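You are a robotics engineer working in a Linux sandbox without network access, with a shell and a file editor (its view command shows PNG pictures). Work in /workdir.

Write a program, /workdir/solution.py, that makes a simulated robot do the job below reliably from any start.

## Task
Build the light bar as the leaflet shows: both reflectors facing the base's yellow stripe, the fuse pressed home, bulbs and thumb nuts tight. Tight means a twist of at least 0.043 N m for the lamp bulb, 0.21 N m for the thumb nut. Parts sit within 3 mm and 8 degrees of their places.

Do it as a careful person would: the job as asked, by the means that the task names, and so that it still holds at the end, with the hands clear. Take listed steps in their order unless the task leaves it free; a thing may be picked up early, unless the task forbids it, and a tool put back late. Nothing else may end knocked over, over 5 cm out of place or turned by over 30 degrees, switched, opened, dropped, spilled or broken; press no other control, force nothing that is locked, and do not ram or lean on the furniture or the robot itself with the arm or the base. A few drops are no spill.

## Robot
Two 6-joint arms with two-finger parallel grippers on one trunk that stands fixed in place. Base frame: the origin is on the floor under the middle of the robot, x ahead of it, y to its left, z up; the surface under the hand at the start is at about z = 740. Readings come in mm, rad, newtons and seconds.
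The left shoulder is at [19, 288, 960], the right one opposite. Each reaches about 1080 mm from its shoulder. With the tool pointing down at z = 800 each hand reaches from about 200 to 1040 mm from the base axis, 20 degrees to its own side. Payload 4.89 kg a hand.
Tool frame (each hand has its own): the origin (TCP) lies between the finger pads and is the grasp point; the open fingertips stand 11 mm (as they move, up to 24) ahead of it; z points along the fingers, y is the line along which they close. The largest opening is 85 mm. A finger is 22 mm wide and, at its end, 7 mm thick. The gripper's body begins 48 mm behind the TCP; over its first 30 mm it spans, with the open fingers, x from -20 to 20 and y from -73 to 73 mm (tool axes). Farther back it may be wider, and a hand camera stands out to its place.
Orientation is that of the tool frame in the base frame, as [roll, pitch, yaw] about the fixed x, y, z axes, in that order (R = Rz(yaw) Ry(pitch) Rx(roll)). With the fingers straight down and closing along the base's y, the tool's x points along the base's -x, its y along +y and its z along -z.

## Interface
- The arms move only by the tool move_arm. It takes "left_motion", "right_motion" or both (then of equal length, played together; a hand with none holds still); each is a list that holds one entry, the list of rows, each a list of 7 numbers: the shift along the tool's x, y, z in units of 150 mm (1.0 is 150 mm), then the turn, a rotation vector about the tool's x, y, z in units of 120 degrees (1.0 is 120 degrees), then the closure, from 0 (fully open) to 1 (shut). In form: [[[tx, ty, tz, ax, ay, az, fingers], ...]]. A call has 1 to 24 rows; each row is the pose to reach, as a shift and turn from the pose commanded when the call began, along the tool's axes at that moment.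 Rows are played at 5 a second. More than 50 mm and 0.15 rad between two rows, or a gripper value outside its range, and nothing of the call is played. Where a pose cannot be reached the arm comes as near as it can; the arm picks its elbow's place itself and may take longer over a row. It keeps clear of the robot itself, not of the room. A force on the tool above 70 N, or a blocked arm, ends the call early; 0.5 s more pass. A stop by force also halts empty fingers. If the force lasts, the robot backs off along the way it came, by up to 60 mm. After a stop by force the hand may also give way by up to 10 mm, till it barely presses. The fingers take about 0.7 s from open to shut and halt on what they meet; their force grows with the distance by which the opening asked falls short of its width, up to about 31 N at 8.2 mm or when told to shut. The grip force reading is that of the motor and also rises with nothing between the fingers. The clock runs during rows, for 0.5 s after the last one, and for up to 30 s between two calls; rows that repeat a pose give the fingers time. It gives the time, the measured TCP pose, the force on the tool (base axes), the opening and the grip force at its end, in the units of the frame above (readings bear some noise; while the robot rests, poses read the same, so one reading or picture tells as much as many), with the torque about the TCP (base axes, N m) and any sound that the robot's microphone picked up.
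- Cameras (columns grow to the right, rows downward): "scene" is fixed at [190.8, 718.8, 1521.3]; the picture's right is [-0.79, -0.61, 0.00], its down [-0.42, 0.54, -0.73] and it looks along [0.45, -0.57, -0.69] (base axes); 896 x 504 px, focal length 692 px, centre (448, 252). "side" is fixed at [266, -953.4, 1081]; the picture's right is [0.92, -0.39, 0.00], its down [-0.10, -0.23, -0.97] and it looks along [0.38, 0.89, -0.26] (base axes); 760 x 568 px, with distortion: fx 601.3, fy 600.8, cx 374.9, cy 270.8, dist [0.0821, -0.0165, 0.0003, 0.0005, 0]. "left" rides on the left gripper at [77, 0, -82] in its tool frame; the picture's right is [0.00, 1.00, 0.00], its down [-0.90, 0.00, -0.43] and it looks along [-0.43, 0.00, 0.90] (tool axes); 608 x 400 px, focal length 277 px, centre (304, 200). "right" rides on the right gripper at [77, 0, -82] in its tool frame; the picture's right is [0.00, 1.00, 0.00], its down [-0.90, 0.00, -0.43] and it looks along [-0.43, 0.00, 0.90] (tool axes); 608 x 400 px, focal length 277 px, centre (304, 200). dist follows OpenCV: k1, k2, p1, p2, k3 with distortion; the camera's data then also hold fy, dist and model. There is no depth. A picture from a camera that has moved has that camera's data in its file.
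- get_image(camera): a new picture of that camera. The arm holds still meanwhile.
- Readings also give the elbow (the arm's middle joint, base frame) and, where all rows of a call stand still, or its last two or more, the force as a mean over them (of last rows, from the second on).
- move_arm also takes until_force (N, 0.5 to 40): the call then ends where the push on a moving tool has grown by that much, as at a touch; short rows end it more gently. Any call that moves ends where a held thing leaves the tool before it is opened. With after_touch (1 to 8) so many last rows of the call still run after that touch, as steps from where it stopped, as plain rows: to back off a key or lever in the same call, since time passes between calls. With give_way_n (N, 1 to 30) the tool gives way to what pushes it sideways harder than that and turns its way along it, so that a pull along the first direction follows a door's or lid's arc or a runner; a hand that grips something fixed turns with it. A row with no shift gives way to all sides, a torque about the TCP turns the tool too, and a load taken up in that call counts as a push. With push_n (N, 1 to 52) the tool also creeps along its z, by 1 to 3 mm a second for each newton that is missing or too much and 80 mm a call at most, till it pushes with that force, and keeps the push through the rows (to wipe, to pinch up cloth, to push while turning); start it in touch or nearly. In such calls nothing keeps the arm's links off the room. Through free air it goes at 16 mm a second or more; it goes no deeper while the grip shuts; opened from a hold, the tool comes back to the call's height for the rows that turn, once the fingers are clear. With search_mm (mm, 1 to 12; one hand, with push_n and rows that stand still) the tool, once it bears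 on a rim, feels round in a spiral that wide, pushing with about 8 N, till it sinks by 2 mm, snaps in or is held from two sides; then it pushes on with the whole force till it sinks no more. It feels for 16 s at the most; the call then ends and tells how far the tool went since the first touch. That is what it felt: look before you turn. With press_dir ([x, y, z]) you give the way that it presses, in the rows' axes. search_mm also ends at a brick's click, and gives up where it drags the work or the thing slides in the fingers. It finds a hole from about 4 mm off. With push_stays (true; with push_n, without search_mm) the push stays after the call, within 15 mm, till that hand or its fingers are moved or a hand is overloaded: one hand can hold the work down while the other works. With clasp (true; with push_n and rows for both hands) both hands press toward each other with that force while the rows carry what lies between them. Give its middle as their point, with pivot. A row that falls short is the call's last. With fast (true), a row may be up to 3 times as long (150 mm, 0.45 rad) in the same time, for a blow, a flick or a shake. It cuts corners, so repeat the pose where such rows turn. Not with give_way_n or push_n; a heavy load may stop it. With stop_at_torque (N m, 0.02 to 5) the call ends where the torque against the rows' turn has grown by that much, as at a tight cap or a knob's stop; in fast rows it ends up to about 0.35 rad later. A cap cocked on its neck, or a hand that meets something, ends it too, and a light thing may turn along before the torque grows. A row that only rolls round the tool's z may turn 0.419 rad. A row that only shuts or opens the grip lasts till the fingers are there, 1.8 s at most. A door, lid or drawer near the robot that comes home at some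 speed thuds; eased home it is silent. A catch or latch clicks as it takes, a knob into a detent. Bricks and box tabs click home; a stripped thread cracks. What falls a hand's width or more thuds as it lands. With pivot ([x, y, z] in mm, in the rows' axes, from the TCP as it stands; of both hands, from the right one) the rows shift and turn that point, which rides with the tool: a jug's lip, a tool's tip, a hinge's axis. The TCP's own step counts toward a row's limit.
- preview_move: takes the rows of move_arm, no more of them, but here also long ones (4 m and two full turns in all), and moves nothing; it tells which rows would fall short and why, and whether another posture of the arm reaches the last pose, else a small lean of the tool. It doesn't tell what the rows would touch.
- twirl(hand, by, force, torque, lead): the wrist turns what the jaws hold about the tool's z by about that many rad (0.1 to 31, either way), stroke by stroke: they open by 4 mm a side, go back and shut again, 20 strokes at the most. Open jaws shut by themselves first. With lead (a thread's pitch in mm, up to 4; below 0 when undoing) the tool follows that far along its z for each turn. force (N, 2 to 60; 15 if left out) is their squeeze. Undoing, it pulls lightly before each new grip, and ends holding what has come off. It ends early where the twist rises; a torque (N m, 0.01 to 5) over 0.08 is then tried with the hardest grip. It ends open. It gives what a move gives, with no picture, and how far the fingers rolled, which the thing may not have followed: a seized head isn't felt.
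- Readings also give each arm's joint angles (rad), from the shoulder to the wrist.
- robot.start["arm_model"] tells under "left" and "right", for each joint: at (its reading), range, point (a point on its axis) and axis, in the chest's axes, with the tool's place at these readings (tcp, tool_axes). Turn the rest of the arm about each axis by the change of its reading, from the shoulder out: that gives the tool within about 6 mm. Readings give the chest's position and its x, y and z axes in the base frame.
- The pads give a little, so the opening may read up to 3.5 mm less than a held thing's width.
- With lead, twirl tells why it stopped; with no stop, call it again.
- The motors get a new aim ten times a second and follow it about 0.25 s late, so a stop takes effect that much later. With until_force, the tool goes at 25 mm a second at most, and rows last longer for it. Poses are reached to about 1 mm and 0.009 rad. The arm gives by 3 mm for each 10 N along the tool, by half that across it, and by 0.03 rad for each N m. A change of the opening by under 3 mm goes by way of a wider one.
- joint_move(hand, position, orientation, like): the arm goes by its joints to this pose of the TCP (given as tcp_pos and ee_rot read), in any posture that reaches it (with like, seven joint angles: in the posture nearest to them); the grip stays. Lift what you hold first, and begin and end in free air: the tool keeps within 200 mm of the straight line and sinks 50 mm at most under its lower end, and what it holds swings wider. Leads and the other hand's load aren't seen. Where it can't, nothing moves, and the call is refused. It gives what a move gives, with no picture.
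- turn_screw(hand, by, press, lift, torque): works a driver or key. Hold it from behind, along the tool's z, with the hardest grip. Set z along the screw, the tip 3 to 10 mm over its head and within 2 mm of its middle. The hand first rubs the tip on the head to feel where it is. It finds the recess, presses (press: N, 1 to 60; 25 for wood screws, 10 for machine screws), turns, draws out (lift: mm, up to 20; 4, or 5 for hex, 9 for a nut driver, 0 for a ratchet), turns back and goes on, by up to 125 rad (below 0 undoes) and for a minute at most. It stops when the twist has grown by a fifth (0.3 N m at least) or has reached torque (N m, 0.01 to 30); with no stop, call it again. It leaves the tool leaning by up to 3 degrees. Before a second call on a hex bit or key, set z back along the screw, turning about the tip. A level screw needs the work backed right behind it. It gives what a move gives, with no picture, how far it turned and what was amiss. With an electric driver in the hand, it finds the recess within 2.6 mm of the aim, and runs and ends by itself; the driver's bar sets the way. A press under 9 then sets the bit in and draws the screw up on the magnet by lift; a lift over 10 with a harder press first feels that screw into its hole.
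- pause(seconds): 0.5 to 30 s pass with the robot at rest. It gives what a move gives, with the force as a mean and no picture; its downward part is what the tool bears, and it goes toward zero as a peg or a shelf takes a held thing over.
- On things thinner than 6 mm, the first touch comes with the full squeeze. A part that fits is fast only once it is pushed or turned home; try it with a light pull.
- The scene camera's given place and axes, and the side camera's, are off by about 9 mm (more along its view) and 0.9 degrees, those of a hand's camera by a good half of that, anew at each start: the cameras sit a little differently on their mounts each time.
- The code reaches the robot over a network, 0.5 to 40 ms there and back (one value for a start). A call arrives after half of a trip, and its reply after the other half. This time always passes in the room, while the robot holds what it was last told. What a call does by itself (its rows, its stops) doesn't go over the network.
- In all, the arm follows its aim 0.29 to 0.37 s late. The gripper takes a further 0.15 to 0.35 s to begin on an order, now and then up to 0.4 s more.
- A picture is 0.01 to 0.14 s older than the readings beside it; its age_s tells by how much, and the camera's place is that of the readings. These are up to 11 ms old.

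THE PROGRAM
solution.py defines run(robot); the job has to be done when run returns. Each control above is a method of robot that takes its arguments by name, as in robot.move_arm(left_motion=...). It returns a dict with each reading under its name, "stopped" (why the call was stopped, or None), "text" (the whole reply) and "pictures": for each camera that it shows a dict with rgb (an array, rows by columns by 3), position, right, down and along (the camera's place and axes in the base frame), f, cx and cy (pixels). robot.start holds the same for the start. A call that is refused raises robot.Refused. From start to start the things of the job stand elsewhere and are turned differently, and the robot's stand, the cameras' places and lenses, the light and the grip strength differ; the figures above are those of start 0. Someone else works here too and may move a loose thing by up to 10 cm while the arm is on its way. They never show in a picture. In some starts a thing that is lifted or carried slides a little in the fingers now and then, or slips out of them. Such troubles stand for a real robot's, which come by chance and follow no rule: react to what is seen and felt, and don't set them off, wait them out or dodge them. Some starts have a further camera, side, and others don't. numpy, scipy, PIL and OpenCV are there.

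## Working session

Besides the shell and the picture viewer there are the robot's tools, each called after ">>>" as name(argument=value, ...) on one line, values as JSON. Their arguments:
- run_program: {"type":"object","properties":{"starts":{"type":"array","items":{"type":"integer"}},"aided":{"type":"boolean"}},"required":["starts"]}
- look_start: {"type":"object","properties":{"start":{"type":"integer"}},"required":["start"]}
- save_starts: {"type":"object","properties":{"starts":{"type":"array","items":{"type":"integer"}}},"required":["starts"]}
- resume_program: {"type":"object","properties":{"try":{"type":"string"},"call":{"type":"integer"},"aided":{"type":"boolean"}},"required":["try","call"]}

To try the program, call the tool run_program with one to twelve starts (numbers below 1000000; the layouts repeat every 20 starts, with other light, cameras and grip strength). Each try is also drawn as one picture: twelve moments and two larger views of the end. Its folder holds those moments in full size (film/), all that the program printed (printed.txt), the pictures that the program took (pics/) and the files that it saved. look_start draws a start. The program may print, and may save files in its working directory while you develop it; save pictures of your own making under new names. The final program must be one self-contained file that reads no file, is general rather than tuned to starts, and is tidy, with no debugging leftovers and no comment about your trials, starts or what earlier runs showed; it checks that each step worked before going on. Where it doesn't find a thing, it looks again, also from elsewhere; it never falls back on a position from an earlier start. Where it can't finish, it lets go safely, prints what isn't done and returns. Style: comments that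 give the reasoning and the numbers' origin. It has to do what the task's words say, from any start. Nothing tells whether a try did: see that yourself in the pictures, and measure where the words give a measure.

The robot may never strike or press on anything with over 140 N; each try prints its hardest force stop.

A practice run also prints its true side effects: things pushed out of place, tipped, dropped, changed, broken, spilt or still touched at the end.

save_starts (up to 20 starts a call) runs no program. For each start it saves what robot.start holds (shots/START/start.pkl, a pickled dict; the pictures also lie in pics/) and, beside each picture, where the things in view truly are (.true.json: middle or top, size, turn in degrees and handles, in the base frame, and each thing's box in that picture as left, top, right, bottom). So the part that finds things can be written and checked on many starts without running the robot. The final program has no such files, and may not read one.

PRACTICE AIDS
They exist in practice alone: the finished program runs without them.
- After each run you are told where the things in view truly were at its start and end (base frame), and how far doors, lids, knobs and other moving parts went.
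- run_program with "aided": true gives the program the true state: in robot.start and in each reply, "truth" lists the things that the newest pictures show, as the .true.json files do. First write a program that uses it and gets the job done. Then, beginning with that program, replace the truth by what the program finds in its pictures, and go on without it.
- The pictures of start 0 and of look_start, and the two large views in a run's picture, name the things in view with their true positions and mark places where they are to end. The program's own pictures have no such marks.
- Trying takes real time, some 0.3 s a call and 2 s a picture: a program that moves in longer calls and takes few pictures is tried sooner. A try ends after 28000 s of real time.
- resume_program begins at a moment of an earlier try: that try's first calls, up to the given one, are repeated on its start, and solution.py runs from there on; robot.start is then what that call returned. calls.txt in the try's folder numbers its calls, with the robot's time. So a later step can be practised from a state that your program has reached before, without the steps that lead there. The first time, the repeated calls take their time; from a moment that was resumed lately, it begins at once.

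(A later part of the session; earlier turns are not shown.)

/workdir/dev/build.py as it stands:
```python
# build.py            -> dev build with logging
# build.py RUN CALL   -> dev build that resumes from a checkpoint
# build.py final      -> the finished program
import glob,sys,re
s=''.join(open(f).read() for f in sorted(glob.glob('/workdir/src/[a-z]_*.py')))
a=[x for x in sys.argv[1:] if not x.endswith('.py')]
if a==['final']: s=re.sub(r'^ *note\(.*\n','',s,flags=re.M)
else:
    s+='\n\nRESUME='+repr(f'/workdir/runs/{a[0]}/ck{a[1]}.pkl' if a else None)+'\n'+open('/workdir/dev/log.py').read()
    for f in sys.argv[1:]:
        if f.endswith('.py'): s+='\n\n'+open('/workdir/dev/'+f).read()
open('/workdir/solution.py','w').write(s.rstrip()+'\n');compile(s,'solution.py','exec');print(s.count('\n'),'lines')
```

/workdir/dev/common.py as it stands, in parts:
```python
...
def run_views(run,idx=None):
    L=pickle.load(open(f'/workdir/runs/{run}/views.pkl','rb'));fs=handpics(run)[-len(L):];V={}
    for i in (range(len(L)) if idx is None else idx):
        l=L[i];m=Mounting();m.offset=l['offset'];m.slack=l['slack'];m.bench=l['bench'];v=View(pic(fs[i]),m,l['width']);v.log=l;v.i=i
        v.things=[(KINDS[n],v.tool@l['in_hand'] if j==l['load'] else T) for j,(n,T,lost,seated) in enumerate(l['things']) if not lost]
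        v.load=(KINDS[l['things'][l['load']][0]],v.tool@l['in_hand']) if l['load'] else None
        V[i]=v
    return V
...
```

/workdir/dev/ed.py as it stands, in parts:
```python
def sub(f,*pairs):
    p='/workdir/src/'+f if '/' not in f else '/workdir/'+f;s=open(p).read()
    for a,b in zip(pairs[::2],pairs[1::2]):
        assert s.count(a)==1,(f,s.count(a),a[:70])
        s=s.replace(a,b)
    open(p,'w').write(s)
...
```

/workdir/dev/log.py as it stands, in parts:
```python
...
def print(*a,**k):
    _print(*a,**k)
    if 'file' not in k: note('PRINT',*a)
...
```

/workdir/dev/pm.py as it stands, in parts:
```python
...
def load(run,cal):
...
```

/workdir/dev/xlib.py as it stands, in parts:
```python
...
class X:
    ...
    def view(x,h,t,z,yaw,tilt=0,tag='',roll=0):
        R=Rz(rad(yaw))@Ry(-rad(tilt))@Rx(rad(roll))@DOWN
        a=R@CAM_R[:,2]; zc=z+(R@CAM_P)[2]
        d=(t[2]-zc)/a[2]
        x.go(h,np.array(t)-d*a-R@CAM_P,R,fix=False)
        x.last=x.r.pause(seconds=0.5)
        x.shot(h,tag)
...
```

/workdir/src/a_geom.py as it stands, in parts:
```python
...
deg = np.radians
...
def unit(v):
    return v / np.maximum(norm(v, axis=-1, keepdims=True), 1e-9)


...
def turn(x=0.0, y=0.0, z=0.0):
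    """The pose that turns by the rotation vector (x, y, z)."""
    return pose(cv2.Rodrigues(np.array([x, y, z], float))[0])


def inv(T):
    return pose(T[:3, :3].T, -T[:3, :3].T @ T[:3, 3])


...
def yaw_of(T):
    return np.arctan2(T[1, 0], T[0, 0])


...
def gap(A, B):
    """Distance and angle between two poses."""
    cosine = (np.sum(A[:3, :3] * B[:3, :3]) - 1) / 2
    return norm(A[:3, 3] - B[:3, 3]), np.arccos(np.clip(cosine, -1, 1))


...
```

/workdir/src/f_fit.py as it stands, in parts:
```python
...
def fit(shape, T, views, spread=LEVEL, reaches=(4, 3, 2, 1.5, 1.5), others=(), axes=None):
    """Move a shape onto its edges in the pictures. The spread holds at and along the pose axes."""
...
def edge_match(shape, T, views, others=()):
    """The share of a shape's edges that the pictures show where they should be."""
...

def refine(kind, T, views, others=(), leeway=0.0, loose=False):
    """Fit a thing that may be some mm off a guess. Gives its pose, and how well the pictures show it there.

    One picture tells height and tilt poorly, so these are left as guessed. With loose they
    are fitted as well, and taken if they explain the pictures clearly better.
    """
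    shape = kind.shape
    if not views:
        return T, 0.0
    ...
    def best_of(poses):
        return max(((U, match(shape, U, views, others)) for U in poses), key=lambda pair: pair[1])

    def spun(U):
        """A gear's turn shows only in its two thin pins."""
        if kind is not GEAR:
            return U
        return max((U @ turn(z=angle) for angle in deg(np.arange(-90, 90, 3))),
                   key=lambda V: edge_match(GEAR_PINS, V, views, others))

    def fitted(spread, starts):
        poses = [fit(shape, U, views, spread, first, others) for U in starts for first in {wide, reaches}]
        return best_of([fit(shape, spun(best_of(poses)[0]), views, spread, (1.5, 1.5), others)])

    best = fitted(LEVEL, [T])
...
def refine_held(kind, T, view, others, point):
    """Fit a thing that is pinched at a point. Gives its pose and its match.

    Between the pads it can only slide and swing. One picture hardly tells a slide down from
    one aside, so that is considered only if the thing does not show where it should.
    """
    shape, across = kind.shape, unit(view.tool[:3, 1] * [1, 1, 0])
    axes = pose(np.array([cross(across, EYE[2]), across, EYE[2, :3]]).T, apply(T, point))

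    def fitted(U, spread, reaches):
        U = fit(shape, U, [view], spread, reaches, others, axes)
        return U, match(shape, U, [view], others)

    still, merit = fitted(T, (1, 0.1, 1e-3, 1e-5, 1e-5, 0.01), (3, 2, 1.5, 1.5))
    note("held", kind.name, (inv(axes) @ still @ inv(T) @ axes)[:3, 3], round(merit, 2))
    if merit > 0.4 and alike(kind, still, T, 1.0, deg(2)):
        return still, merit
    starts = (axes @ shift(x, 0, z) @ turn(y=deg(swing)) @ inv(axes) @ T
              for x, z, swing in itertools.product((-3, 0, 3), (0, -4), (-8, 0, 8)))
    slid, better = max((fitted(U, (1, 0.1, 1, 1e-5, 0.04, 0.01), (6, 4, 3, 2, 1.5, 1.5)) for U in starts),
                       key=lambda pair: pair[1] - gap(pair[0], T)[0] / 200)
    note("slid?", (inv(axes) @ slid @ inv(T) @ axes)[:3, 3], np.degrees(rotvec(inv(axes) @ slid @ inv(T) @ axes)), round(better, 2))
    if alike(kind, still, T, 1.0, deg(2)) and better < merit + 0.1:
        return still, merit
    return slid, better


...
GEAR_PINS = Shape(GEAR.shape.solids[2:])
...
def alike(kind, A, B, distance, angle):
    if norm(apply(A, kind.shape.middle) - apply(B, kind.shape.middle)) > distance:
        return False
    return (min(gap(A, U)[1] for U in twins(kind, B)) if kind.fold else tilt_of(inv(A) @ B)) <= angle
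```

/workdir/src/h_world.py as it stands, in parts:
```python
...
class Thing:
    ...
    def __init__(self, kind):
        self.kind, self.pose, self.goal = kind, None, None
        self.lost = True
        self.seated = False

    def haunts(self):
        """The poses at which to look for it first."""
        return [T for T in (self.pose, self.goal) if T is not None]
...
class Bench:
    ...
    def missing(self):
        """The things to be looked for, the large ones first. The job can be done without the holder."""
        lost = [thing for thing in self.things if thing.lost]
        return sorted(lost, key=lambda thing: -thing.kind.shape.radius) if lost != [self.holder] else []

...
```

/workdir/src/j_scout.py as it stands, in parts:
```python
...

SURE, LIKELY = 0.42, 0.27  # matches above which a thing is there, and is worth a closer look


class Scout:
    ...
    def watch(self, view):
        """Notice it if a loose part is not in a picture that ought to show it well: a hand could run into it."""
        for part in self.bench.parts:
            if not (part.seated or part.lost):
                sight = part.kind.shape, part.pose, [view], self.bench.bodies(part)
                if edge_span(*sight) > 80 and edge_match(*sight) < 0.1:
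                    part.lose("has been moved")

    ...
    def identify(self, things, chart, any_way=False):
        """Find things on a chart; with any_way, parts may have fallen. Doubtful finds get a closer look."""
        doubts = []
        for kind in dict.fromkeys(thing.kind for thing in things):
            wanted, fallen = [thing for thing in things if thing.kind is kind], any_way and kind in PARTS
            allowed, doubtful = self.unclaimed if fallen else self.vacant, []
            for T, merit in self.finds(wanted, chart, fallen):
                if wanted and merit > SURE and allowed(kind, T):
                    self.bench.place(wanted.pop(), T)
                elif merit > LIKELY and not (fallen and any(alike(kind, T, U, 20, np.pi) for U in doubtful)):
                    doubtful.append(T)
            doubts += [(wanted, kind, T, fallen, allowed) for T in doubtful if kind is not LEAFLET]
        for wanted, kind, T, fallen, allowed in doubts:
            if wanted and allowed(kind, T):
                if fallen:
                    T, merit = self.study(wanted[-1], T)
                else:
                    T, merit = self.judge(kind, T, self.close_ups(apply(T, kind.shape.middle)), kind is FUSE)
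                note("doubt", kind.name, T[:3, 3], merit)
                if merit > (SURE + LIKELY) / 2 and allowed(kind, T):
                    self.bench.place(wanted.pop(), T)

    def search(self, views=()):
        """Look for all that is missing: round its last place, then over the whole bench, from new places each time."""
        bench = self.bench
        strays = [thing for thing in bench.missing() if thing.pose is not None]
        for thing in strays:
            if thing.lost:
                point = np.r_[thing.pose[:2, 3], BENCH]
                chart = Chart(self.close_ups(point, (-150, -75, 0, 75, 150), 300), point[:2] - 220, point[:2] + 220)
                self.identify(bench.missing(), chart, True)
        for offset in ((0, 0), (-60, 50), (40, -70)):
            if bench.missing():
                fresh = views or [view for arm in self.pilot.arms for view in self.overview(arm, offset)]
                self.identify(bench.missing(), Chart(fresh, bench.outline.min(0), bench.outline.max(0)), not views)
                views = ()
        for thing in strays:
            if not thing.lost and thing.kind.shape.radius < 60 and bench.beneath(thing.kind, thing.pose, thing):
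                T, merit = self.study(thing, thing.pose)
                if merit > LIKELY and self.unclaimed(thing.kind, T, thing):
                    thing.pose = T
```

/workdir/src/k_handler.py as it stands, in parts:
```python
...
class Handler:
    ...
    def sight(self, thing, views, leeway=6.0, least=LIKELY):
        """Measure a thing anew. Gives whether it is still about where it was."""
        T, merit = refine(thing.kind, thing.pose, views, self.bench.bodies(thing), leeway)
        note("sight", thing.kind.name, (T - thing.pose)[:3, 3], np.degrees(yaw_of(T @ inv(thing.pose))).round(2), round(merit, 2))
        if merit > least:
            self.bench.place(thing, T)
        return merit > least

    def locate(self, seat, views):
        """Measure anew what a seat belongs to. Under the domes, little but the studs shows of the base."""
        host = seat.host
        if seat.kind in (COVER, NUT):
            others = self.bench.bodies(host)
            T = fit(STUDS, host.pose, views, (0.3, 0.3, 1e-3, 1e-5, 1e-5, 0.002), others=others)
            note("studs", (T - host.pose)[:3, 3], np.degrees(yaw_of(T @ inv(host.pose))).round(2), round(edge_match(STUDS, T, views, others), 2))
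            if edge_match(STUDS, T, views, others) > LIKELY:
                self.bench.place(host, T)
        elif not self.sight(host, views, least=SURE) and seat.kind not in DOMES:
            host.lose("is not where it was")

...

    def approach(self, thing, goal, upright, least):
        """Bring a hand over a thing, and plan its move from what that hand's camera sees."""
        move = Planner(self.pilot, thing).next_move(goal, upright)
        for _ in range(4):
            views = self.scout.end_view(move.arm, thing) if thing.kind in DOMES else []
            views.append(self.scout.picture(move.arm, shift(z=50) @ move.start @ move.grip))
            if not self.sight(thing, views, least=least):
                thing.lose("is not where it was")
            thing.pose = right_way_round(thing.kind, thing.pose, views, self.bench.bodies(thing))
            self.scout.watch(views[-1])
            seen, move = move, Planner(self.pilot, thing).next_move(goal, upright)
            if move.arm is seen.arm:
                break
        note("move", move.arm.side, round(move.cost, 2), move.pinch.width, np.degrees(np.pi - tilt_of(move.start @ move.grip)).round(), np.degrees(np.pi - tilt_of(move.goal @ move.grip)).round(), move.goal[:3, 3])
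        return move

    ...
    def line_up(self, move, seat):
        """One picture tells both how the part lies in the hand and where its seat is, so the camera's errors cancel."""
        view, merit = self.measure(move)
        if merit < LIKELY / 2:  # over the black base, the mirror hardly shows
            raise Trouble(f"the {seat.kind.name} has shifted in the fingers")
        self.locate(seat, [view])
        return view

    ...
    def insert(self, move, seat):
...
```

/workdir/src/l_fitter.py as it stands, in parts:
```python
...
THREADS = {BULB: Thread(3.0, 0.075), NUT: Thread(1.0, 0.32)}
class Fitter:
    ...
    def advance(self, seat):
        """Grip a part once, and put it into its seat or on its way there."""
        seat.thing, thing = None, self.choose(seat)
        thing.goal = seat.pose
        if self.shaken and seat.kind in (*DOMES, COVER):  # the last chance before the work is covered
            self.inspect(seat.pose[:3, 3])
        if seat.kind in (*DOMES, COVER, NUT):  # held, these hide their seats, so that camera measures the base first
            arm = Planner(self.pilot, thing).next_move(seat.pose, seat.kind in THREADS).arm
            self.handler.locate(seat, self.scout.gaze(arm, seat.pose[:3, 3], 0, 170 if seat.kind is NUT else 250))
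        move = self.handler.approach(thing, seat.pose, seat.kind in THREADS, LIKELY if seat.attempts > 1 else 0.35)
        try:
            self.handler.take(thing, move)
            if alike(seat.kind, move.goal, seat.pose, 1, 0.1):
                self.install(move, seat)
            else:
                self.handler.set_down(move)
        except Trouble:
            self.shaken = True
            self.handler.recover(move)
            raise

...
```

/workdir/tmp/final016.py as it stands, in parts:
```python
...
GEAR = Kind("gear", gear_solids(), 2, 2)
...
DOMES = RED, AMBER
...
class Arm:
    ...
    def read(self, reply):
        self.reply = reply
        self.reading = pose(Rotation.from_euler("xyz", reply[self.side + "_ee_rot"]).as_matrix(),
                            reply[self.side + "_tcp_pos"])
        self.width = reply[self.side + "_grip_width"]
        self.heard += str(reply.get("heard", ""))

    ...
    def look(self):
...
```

View /workdir/tmp/cs1.png

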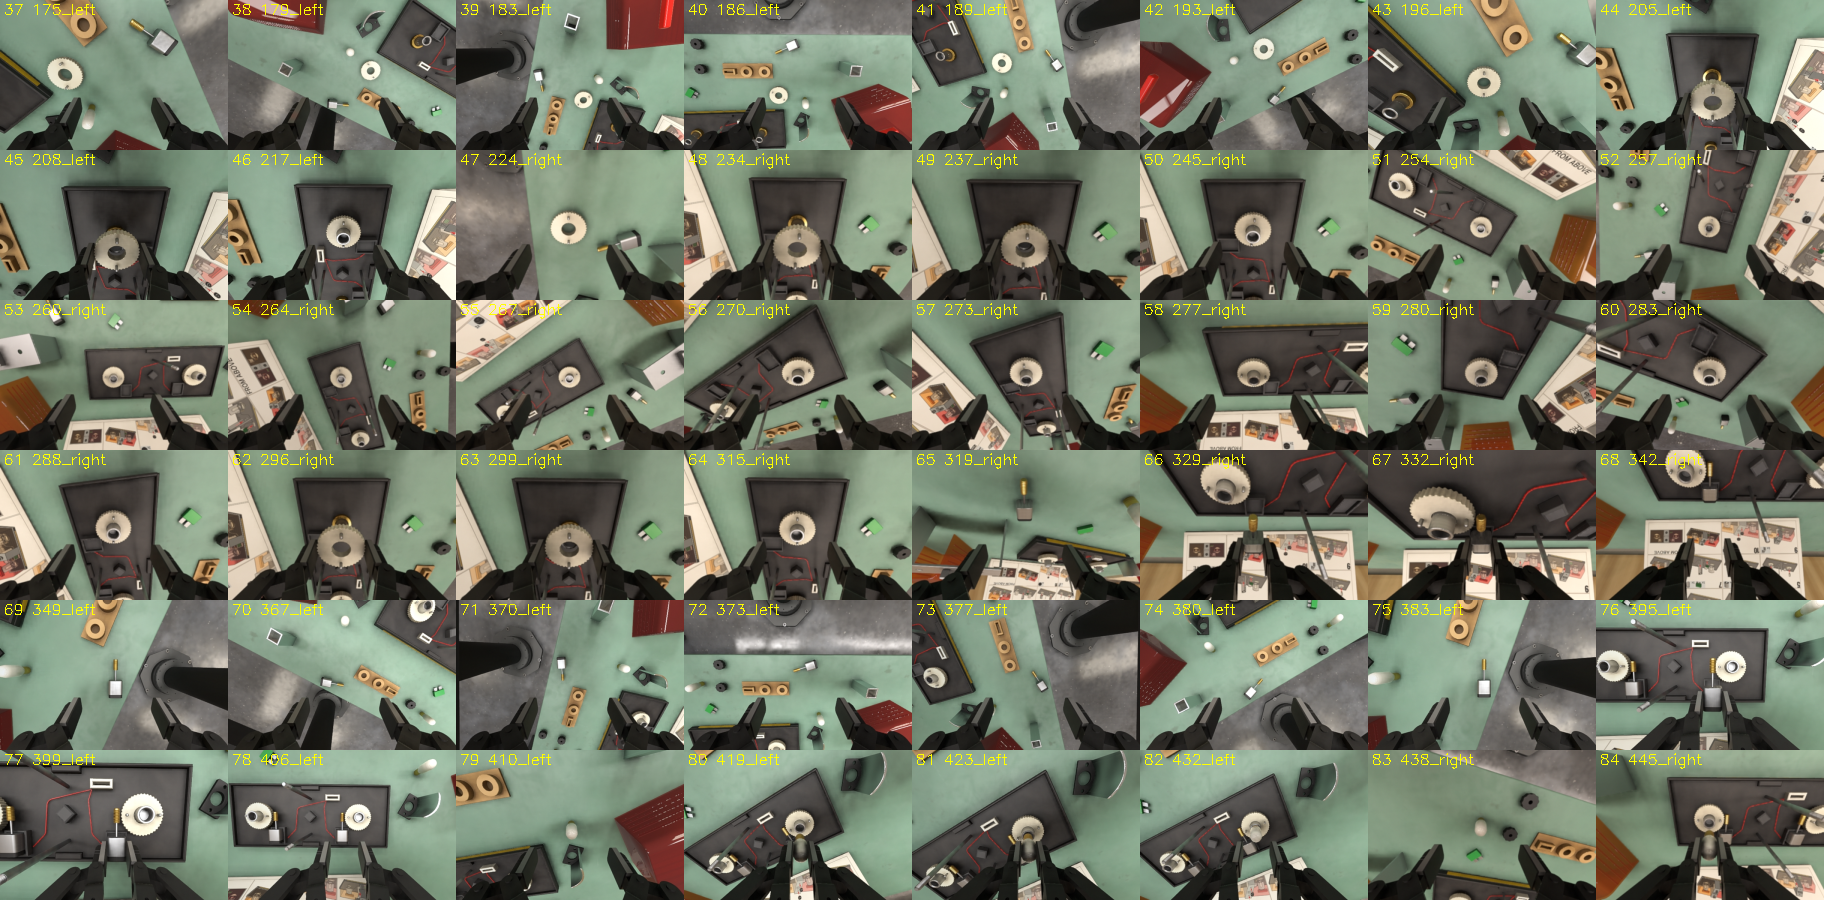

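View /workdir/tmp/cs.png

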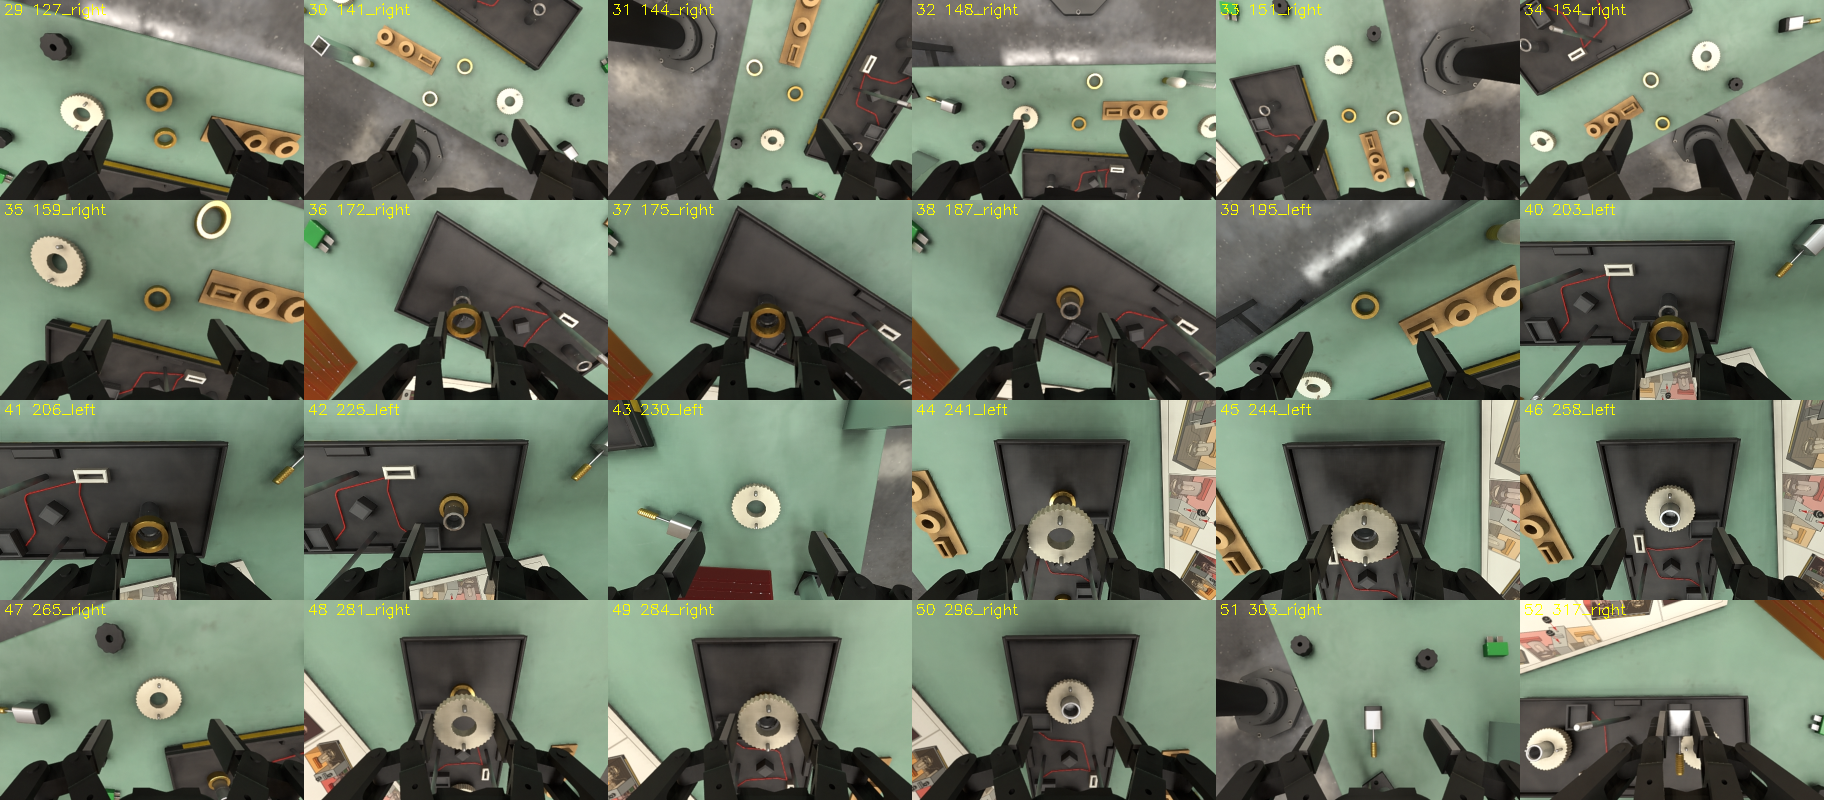

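```bash
cd /workdir/dev; cat > /tmp/e.py <<'EOF'
from ed import *
sub('h_world.py',
'''        self.seated = False

    def haunts''','''        self.seated = False
        self.vouched = False  # whether it was missed, and found where it had been: it then just shows poorly

    def haunts''')
sub('j_scout.py',
'''SURE, LIKELY = 0.42, 0.27  # matches above which a thing is there, and is worth a closer look
''','''# A thing is there if it matches above SURE, or from near above FAIR. Above LIKELY it is worth a closer look.
SURE, FAIR, LIKELY = 0.42, 0.35, 0.27
''',
'''            if not (part.seated or part.lost):
''','''            if not (part.seated or part.lost or part.vouched):
''',
'''merit > (SURE + LIKELY) / 2 and''','''merit > FAIR and''',
'''        strays = [thing for thing in bench.missing() if thing.pose is not None]
''','''        strays = {thing: thing.pose for thing in bench.missing() if thing.pose is not None}
''',
'''        for thing in strays:
            if not thing.lost and thing.kind.shape.radius < 60 and''','''        for thing, last in strays.items():
            thing.vouched = not thing.lost and alike(thing.kind, thing.pose, last, 3, deg(8))
            if not thing.lost and thing.kind.shape.radius < 60 and''')
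sub('k_handler.py',
'''least=SURE) and seat.kind not in DOMES:''','''least=SURE) and seat.kind not in DOMES and not host.vouched:''',
'''    def approach(self, thing, goal, upright, least):''','''    def approach(self, thing, goal, upright):''',
'''            if not self.sight(thing, views, least=least):''','''            if not self.sight(thing, views, least=FAIR) and not thing.vouched:''',
'''        if merit < LIKELY / 2:  # over the black base, the mirror hardly shows
''','''        if merit < LIKELY / 2 and seat.attempts < 5:  # over the black base, the mirror hardly shows
''')
sub('l_fitter.py',
''', seat.kind in THREADS, LIKELY if seat.attempts > 1 else 0.35)''',''', seat.kind in THREADS)''')
sub('f_fit.py',
'''    def spun(U):
        """A gear's turn shows only in its two thin pins."""
        if kind is not GEAR:
            return U
        return max((U @ turn(z=angle) for angle in deg(np.arange(-90, 90, 3))),
                   key=lambda V: edge_match(GEAR_PINS, V, views, others))

''','',
'''        return best_of([fit(shape, spun(best_of(poses)[0]), views, spread, (1.5, 1.5), others)])
''','''        return best_of([fit(shape, spun(kind, best_of(poses)[0], views, others), views, spread, (1.5, 1.5), others)])
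''',
'''def refine(kind,''','''def spun(kind, T, views, others, degrees=range(-90, 90, 3)):
    """A gear's turn shows only in its two thin pins, so several turns are tried."""
    if kind is not GEAR:
        return T
    return max((T @ turn(z=angle) for angle in deg(degrees)), key=lambda U: edge_match(GEAR_PINS, U, views, others))


def refine(kind,''',
'''    shape, across = kind.shape, unit(view.tool[:3, 1] * [1, 1, 0])
''','''    T = spun(kind, T, [view], others, range(-8, 9))  # a gear may turn by half a tooth as the pads close
    shape, across = kind.shape, unit(view.tool[:3, 1] * [1, 1, 0])
''')
EOF
PYTHONPATH=. python /tmp/e.py; python build.py final; cat > /tmp/g.py <<'EOF'
__file__='/workdir/dev/common.py'
import sys;sys.path.insert(0,'/workdir/dev')
exec(open('/workdir/dev/common.py').read())
os.environ['NOTES']='0'
for run in sorted(os.listdir('/workdir/runs')):
    if not run.startswith(('013','014')): continue
    L=pickle.load(open(f'/workdir/runs/{run}/views.pkl','rb'))
    idx=[i for i,l in enumerate(L) if l['load'] and l['things'][l['load']][0]=='gear']
    out=[]
    for i,v in run_views(run,idx).items():
        k,T=v.load;others=[(kk.shape,U) for kk,U in v.things if not (kk is k and gap(U,T)[0]<1)]
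        U,m=refine_held(k,T,v,others,(0,0,5));out.append(f'{np.degrees(yaw_of(U@inv(T))):.1f}({m:.2f})')
    seated=[l.split()[-1] for l in open(f'/workdir/runs/{run}/log.txt') if 'SEATED gear' in l]
    print(run,*out,'| seated',*seated)
EOF
python /tmp/g.py; python - <<'EOF'
import cv2,numpy as np,glob
rows=[]
for s in range(72):
    for h in('left','right'):
        f=glob.glob(f'/workdir/shots/{s}/pics/*{h}.png')
        if not f: continue
        im=cv2.imread(f[0])[:,:,::-1].reshape(-1,3).astype(float);r,g,b=im.T
        m=(g>1.07*r)&(g<1.4*r)&(g>1.05*b)&(g>90)
        rows.append((round((g>250).mean(),2),s,h,round(m.mean(),2),np.median(im[m],0).tolist() if m.any() else None))
for r in sorted(rows)[::-1][:8]: print(r)
print(len(rows));print(sorted(rows,key=lambda r:r[3])[:5]);print(sorted(r[4][1] for r in rows if r[4])[::6])
EOF
```

```text
2167 lines
013_start100 -0.2(0.56) 0.0(0.60) 0.1(0.59) -0.0(0.61) | seated -179.8 -0.2
013_start101 0.2(0.59) 0.0(0.60) -0.4(0.60) -0.0(0.58) | seated -179.8 -0.1
013_start102 -0.2(0.59) 0.0(0.62) 0.0(0.61) -0.0(0.61) | seated -0.4 -180.0
013_start103 -0.0(0.61) -0.0(0.61) 0.1(0.63) 0.0(0.64) | seated -179.7 179.8
013_start104 -0.3(0.56) -0.0(0.57) -0.4(0.59) -0.0(0.61) | seated 179.8 180.0
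013_start105 -4.9(0.32) -0.9(0.31) | seated 82.1
013_start112 -0.2(0.53) 0.0(0.51) -0.0(0.62) 0.0(0.61) | seated -179.9 -179.9
013_start113 0.0(0.61) -0.0(0.60) -0.3(0.60) 0.0(0.61) | seated -179.8 -179.6
013_start114 -4.2(0.60) -1.9(0.63) -0.3(0.58) -0.0(0.60) | seated -0.9 179.9
013_start115 0.1(0.61) -0.0(0.60) -0.2(0.58) 0.0(0.61) | seated -0.2 -0.1
013_start116 -0.2(0.59) -0.0(0.60) 0.1(0.62) -0.0(0.62) | seated -179.9 -179.8
013_start117 -0.1(0.58) 0.0(0.62) -0.3(0.59) -0.0(0.60) | seated -179.6 180.0
014_start106 0.1(0.59) -0.0(0.62) 0.2(0.56) -0.0(0.59) | seated 179.9 -0.2
014_start107 0.2(0.58) 0.0(0.60) -0.3(0.62) -0.0(0.62) | seated -0.1 -180.0
014_start108 -0.2(0.59) -0.0(0.63) -0.1(0.59) -0.0(0.59) | seated -0.1 -179.9
014_start109 0.0(0.57) -0.0(0.60) 0.2(0.57) 0.1(0.60) | seated -0.4 0.1
014_start110 0.1(0.61) 0.1(0.60) -0.3(0.58) 0.0(0.61) | seated 179.9 -0.3
014_start111 0.3(0.62) 0.0(0.63) 0.1(0.59) 0.0(0.61) | seated -0.1 -179.7
014_start118 0.3(0.59) 0.1(0.60) 0.0(0.60) 0.0(0.62) | seated -179.8 -0.2
014_start119 -0.1(0.61) -0.0(0.63) 0.0(0.57) 0.0(0.57) | seated -180.0 -0.1
014_start120 0.0(0.61) 0.1(0.62) 0.3(0.59) 0.0(0.61) | seated -0.0 0.3
014_start134 -0.1(0.61) -0.0(0.63) -0.2(0.57) -0.0(0.61) | seated 0.1 -179.5
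(np.float64(0.12), 47, 'left', np.float64(0.5), [168.0, 197.0, 166.0])
(np.float64(0.09), 17, 'right', np.float64(0.35), [169.0, 201.0, 179.0])
(np.float64(0.08), 62, 'right', np.float64(0.37), [197.0, 238.0, 207.0])
(np.float64(0.07), 51, 'right', np.float64(0.46), [158.0, 187.0, 159.0])
(np.float64(0.07), 40, 'left', np.float64(0.5), [147.0, 179.0, 152.0])
(np.float64(0.06), 53, 'right', np.float64(0.53), [149.0, 194.0, 176.0])
(np.float64(0.06), 7, 'left', np.float64(0.54), [132.0, 172.0, 154.0])
(np.float64(0.05), 51, 'left', np.float64(0.5), [162.0, 196.0, 171.0])
120
[(np.float64(0.0), 3, 'right', np.float64(0.3), [157.0, 183.0, 150.0]), (np.float64(0.0), 43, 'right', np.float64(0.3), [133.0, 162.0, 138.0]), (np.float64(0.0), 35, 'right', np.float64(0.32), [150.0, 178.0, 149.0]), (np.float64(0.01), 63, 'right', np.float64(0.32), [167.0, 193.0, 153.0]), (np.float64(0.02), 37, 'right', np.float64(0.33), [150.0, 171.0, 143.0])]
[139.0, 154.0, 157.0, 158.0, 160.0, 162.0, 165.0, 170.0, 172.0, 173.0, 175.0, 178.0, 179.0, 181.0, 184.0, 187.0, 190.0, 193.0, 197.0, 203.0]
```

```bash
cd /workdir; ls -d runs/*start29 start29 2>/dev/null; python - <<'EOF'
import cv2,numpy as np,glob,os
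rows=[]
for d in sorted(glob.glob('/workdir/runs/*')):
    for h in('left','right'):
        fs=sorted(glob.glob(f'{d}/pics/*{h}.png'))
        if not fs: continue
        v=[(cv2.imread(f,cv2.IMREAD_REDUCED_COLOR_4)[:,:,1]>248).mean() for f in fs[:60]]
        rows.append((round(max(v),2),round(float(np.median(v)),2),os.path.basename(d),h,os.path.basename(fs[int(np.argmax(v))])))
for r in sorted(rows)[::-1][:10]: print(r)
print(len(rows))
EOF
```

```text
runs/010_start29
(np.float64(0.66), 0.57, '010_start29', 'left', '031_left.png')
(np.float64(0.17), 0.03, '014_start108', 'left', '375_left.png')
(np.float64(0.16), 0.03, '010_start20', 'right', '584_right.png')
(np.float64(0.15), 0.05, '010_start28', 'right', '648_right.png')
(np.float64(0.15), 0.03, '016_start203', 'right', '276_right.png')
(np.float64(0.15), 0.02, '016_start202', 'left', '284_left.png')
(np.float64(0.15), 0.02, '003_start0', 'left', '010_left.png')
(np.float64(0.15), 0.0, '016_start202', 'right', '259_right.png')
(np.float64(0.14), 0.01, '004_start0', 'left', '096_left.png')
(np.float64(0.14), 0.0, '010_start25', 'right', '675_right.png')
122
```

```bash
cd /workdir; ls runs/010_start29/pics | grep png | head -40 | tr '\n' ' '; cat runs/010_start29/printed.txt | head; python - <<'EOF'
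import cv2,numpy as np,glob,os
fs=sorted(glob.glob('/workdir/runs/010_start29/pics/*.png'))[:9]
ims=[cv2.resize(cv2.imread(f),(608,400)) for f in fs]
for im,f in zip(ims,fs): cv2.putText(im,os.path.basename(f),(3,18),0,.6,(0,0,255),2)
while len(ims)%3: ims.append(ims[0]*0)
cv2.imwrite('/workdir/tmp/ov.png',np.vstack([np.hstack(ims[i:i+3]) for i in range(0,len(ims),3)]))
EOF
```

```text
000_left.png 000_right.png 000_scene.png 000_side.png 005_left.png 009_left.png 012_left.png 016_left.png 020_left.png 023_left.png 027_left.png 031_left.png 035_left.png 040_left.png 044_left.png 048_left.png 051_left.png 055_left.png 059_left.png 067_right.png 071_right.png 075_right.png 078_right.png 082_right.png 085_right.png 089_right.png 092_right.png 097_right.png 101_right.png 104_right.png 108_right.png 111_right.png 115_right.png Stopping: the leaflet is not to be seen.
Not fitted: bush, bush, gear, gear, motor, motor, bulb, bulb, reflector, reflector, fuse, mirror, red dome, amber dome, cover, thumb nut, thumb nut.
real 164 cpu 12 MB 167
```

View /workdir/tmp/ov.png

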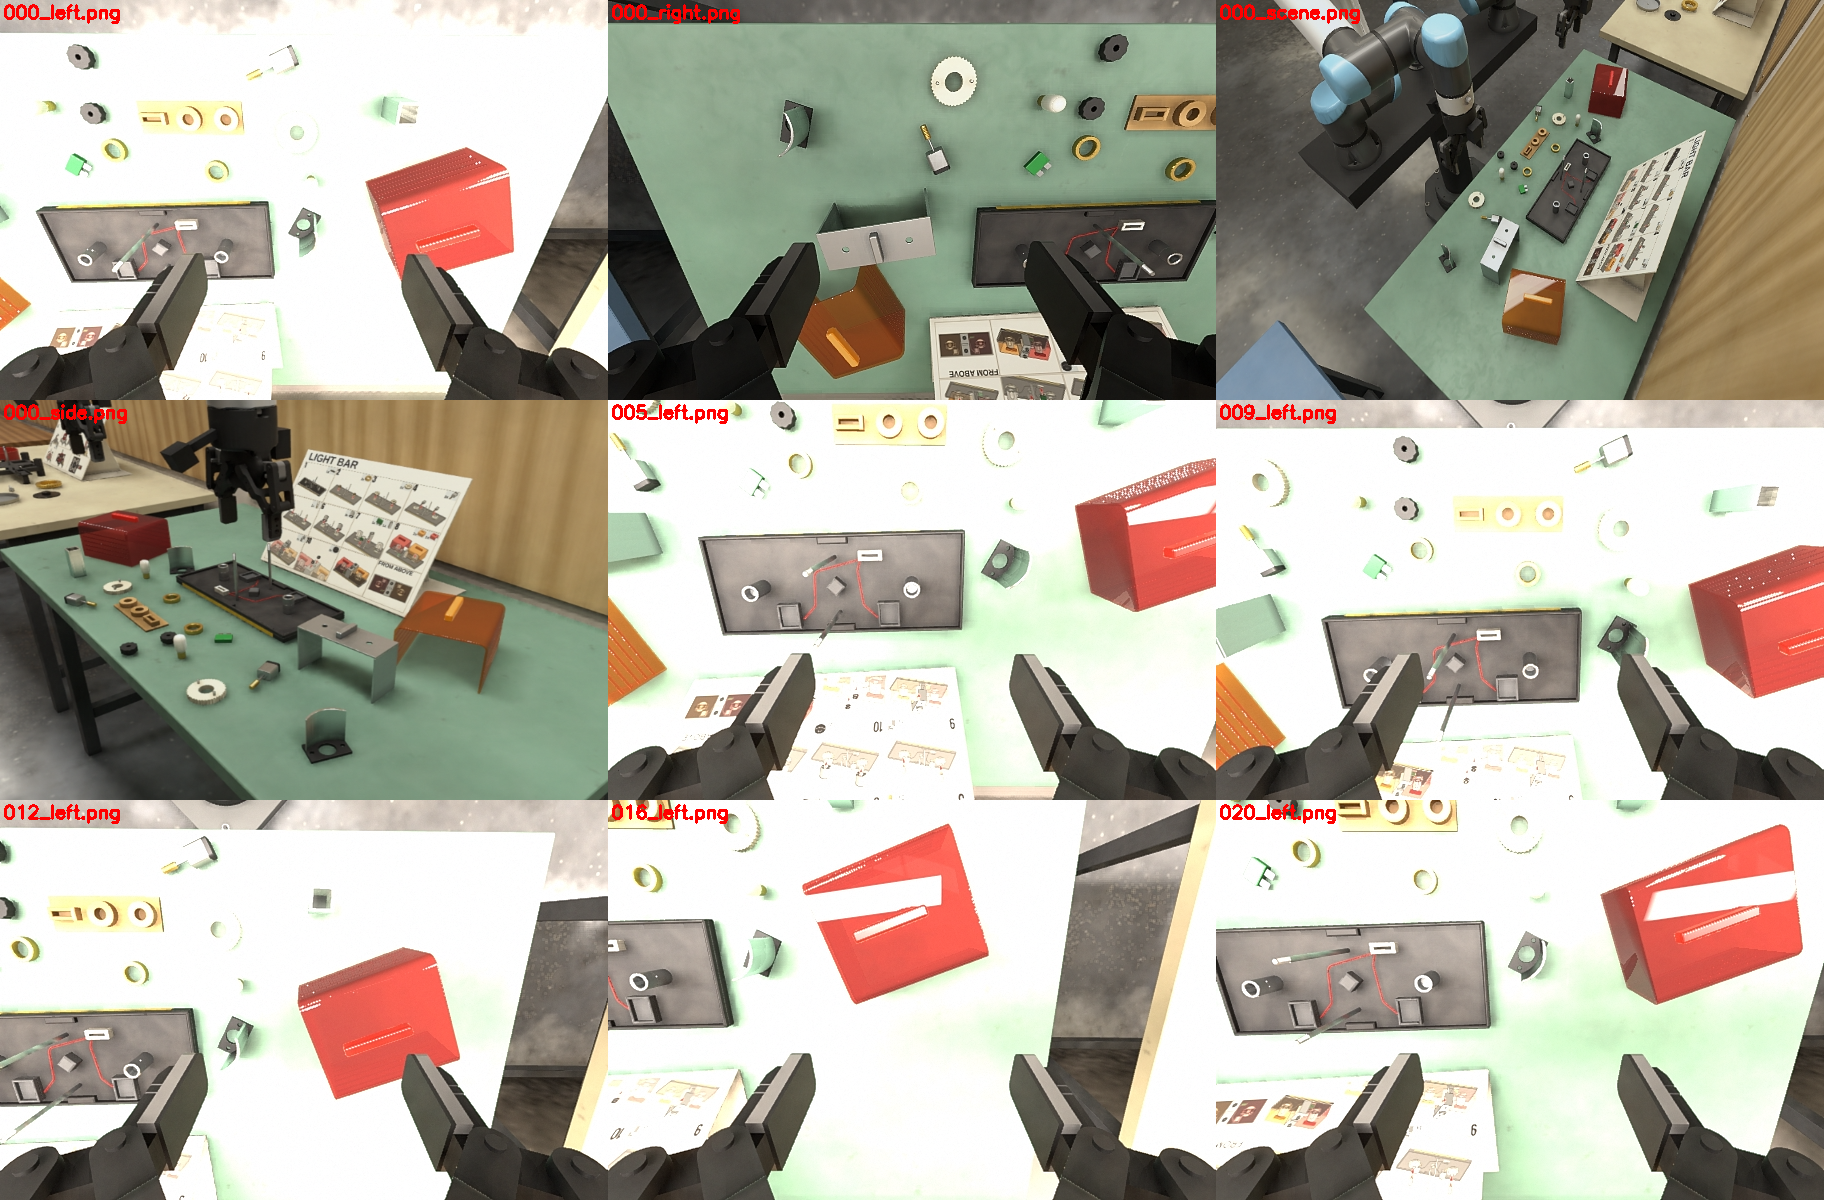

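```bash
cd /workdir/dev; python mock.py 3 2 0.3 | grep -v "ways\|move " | tail -12; python build.py
```

```text
2261 lines
Traceback (most recent call last):
  File "/workdir/dev/mock.py", line 12, in <module>
    o,found=pickle.load(open(f'/workdir/tmp/det{s}.pkl','rb'))
                        ~~~~^^^^^^^^^^^^^^^^^^^^^^^^^^^^^^^^^
FileNotFoundError: [Errno 2] No such file or directory: '/workdir/tmp/det3.pkl'
```

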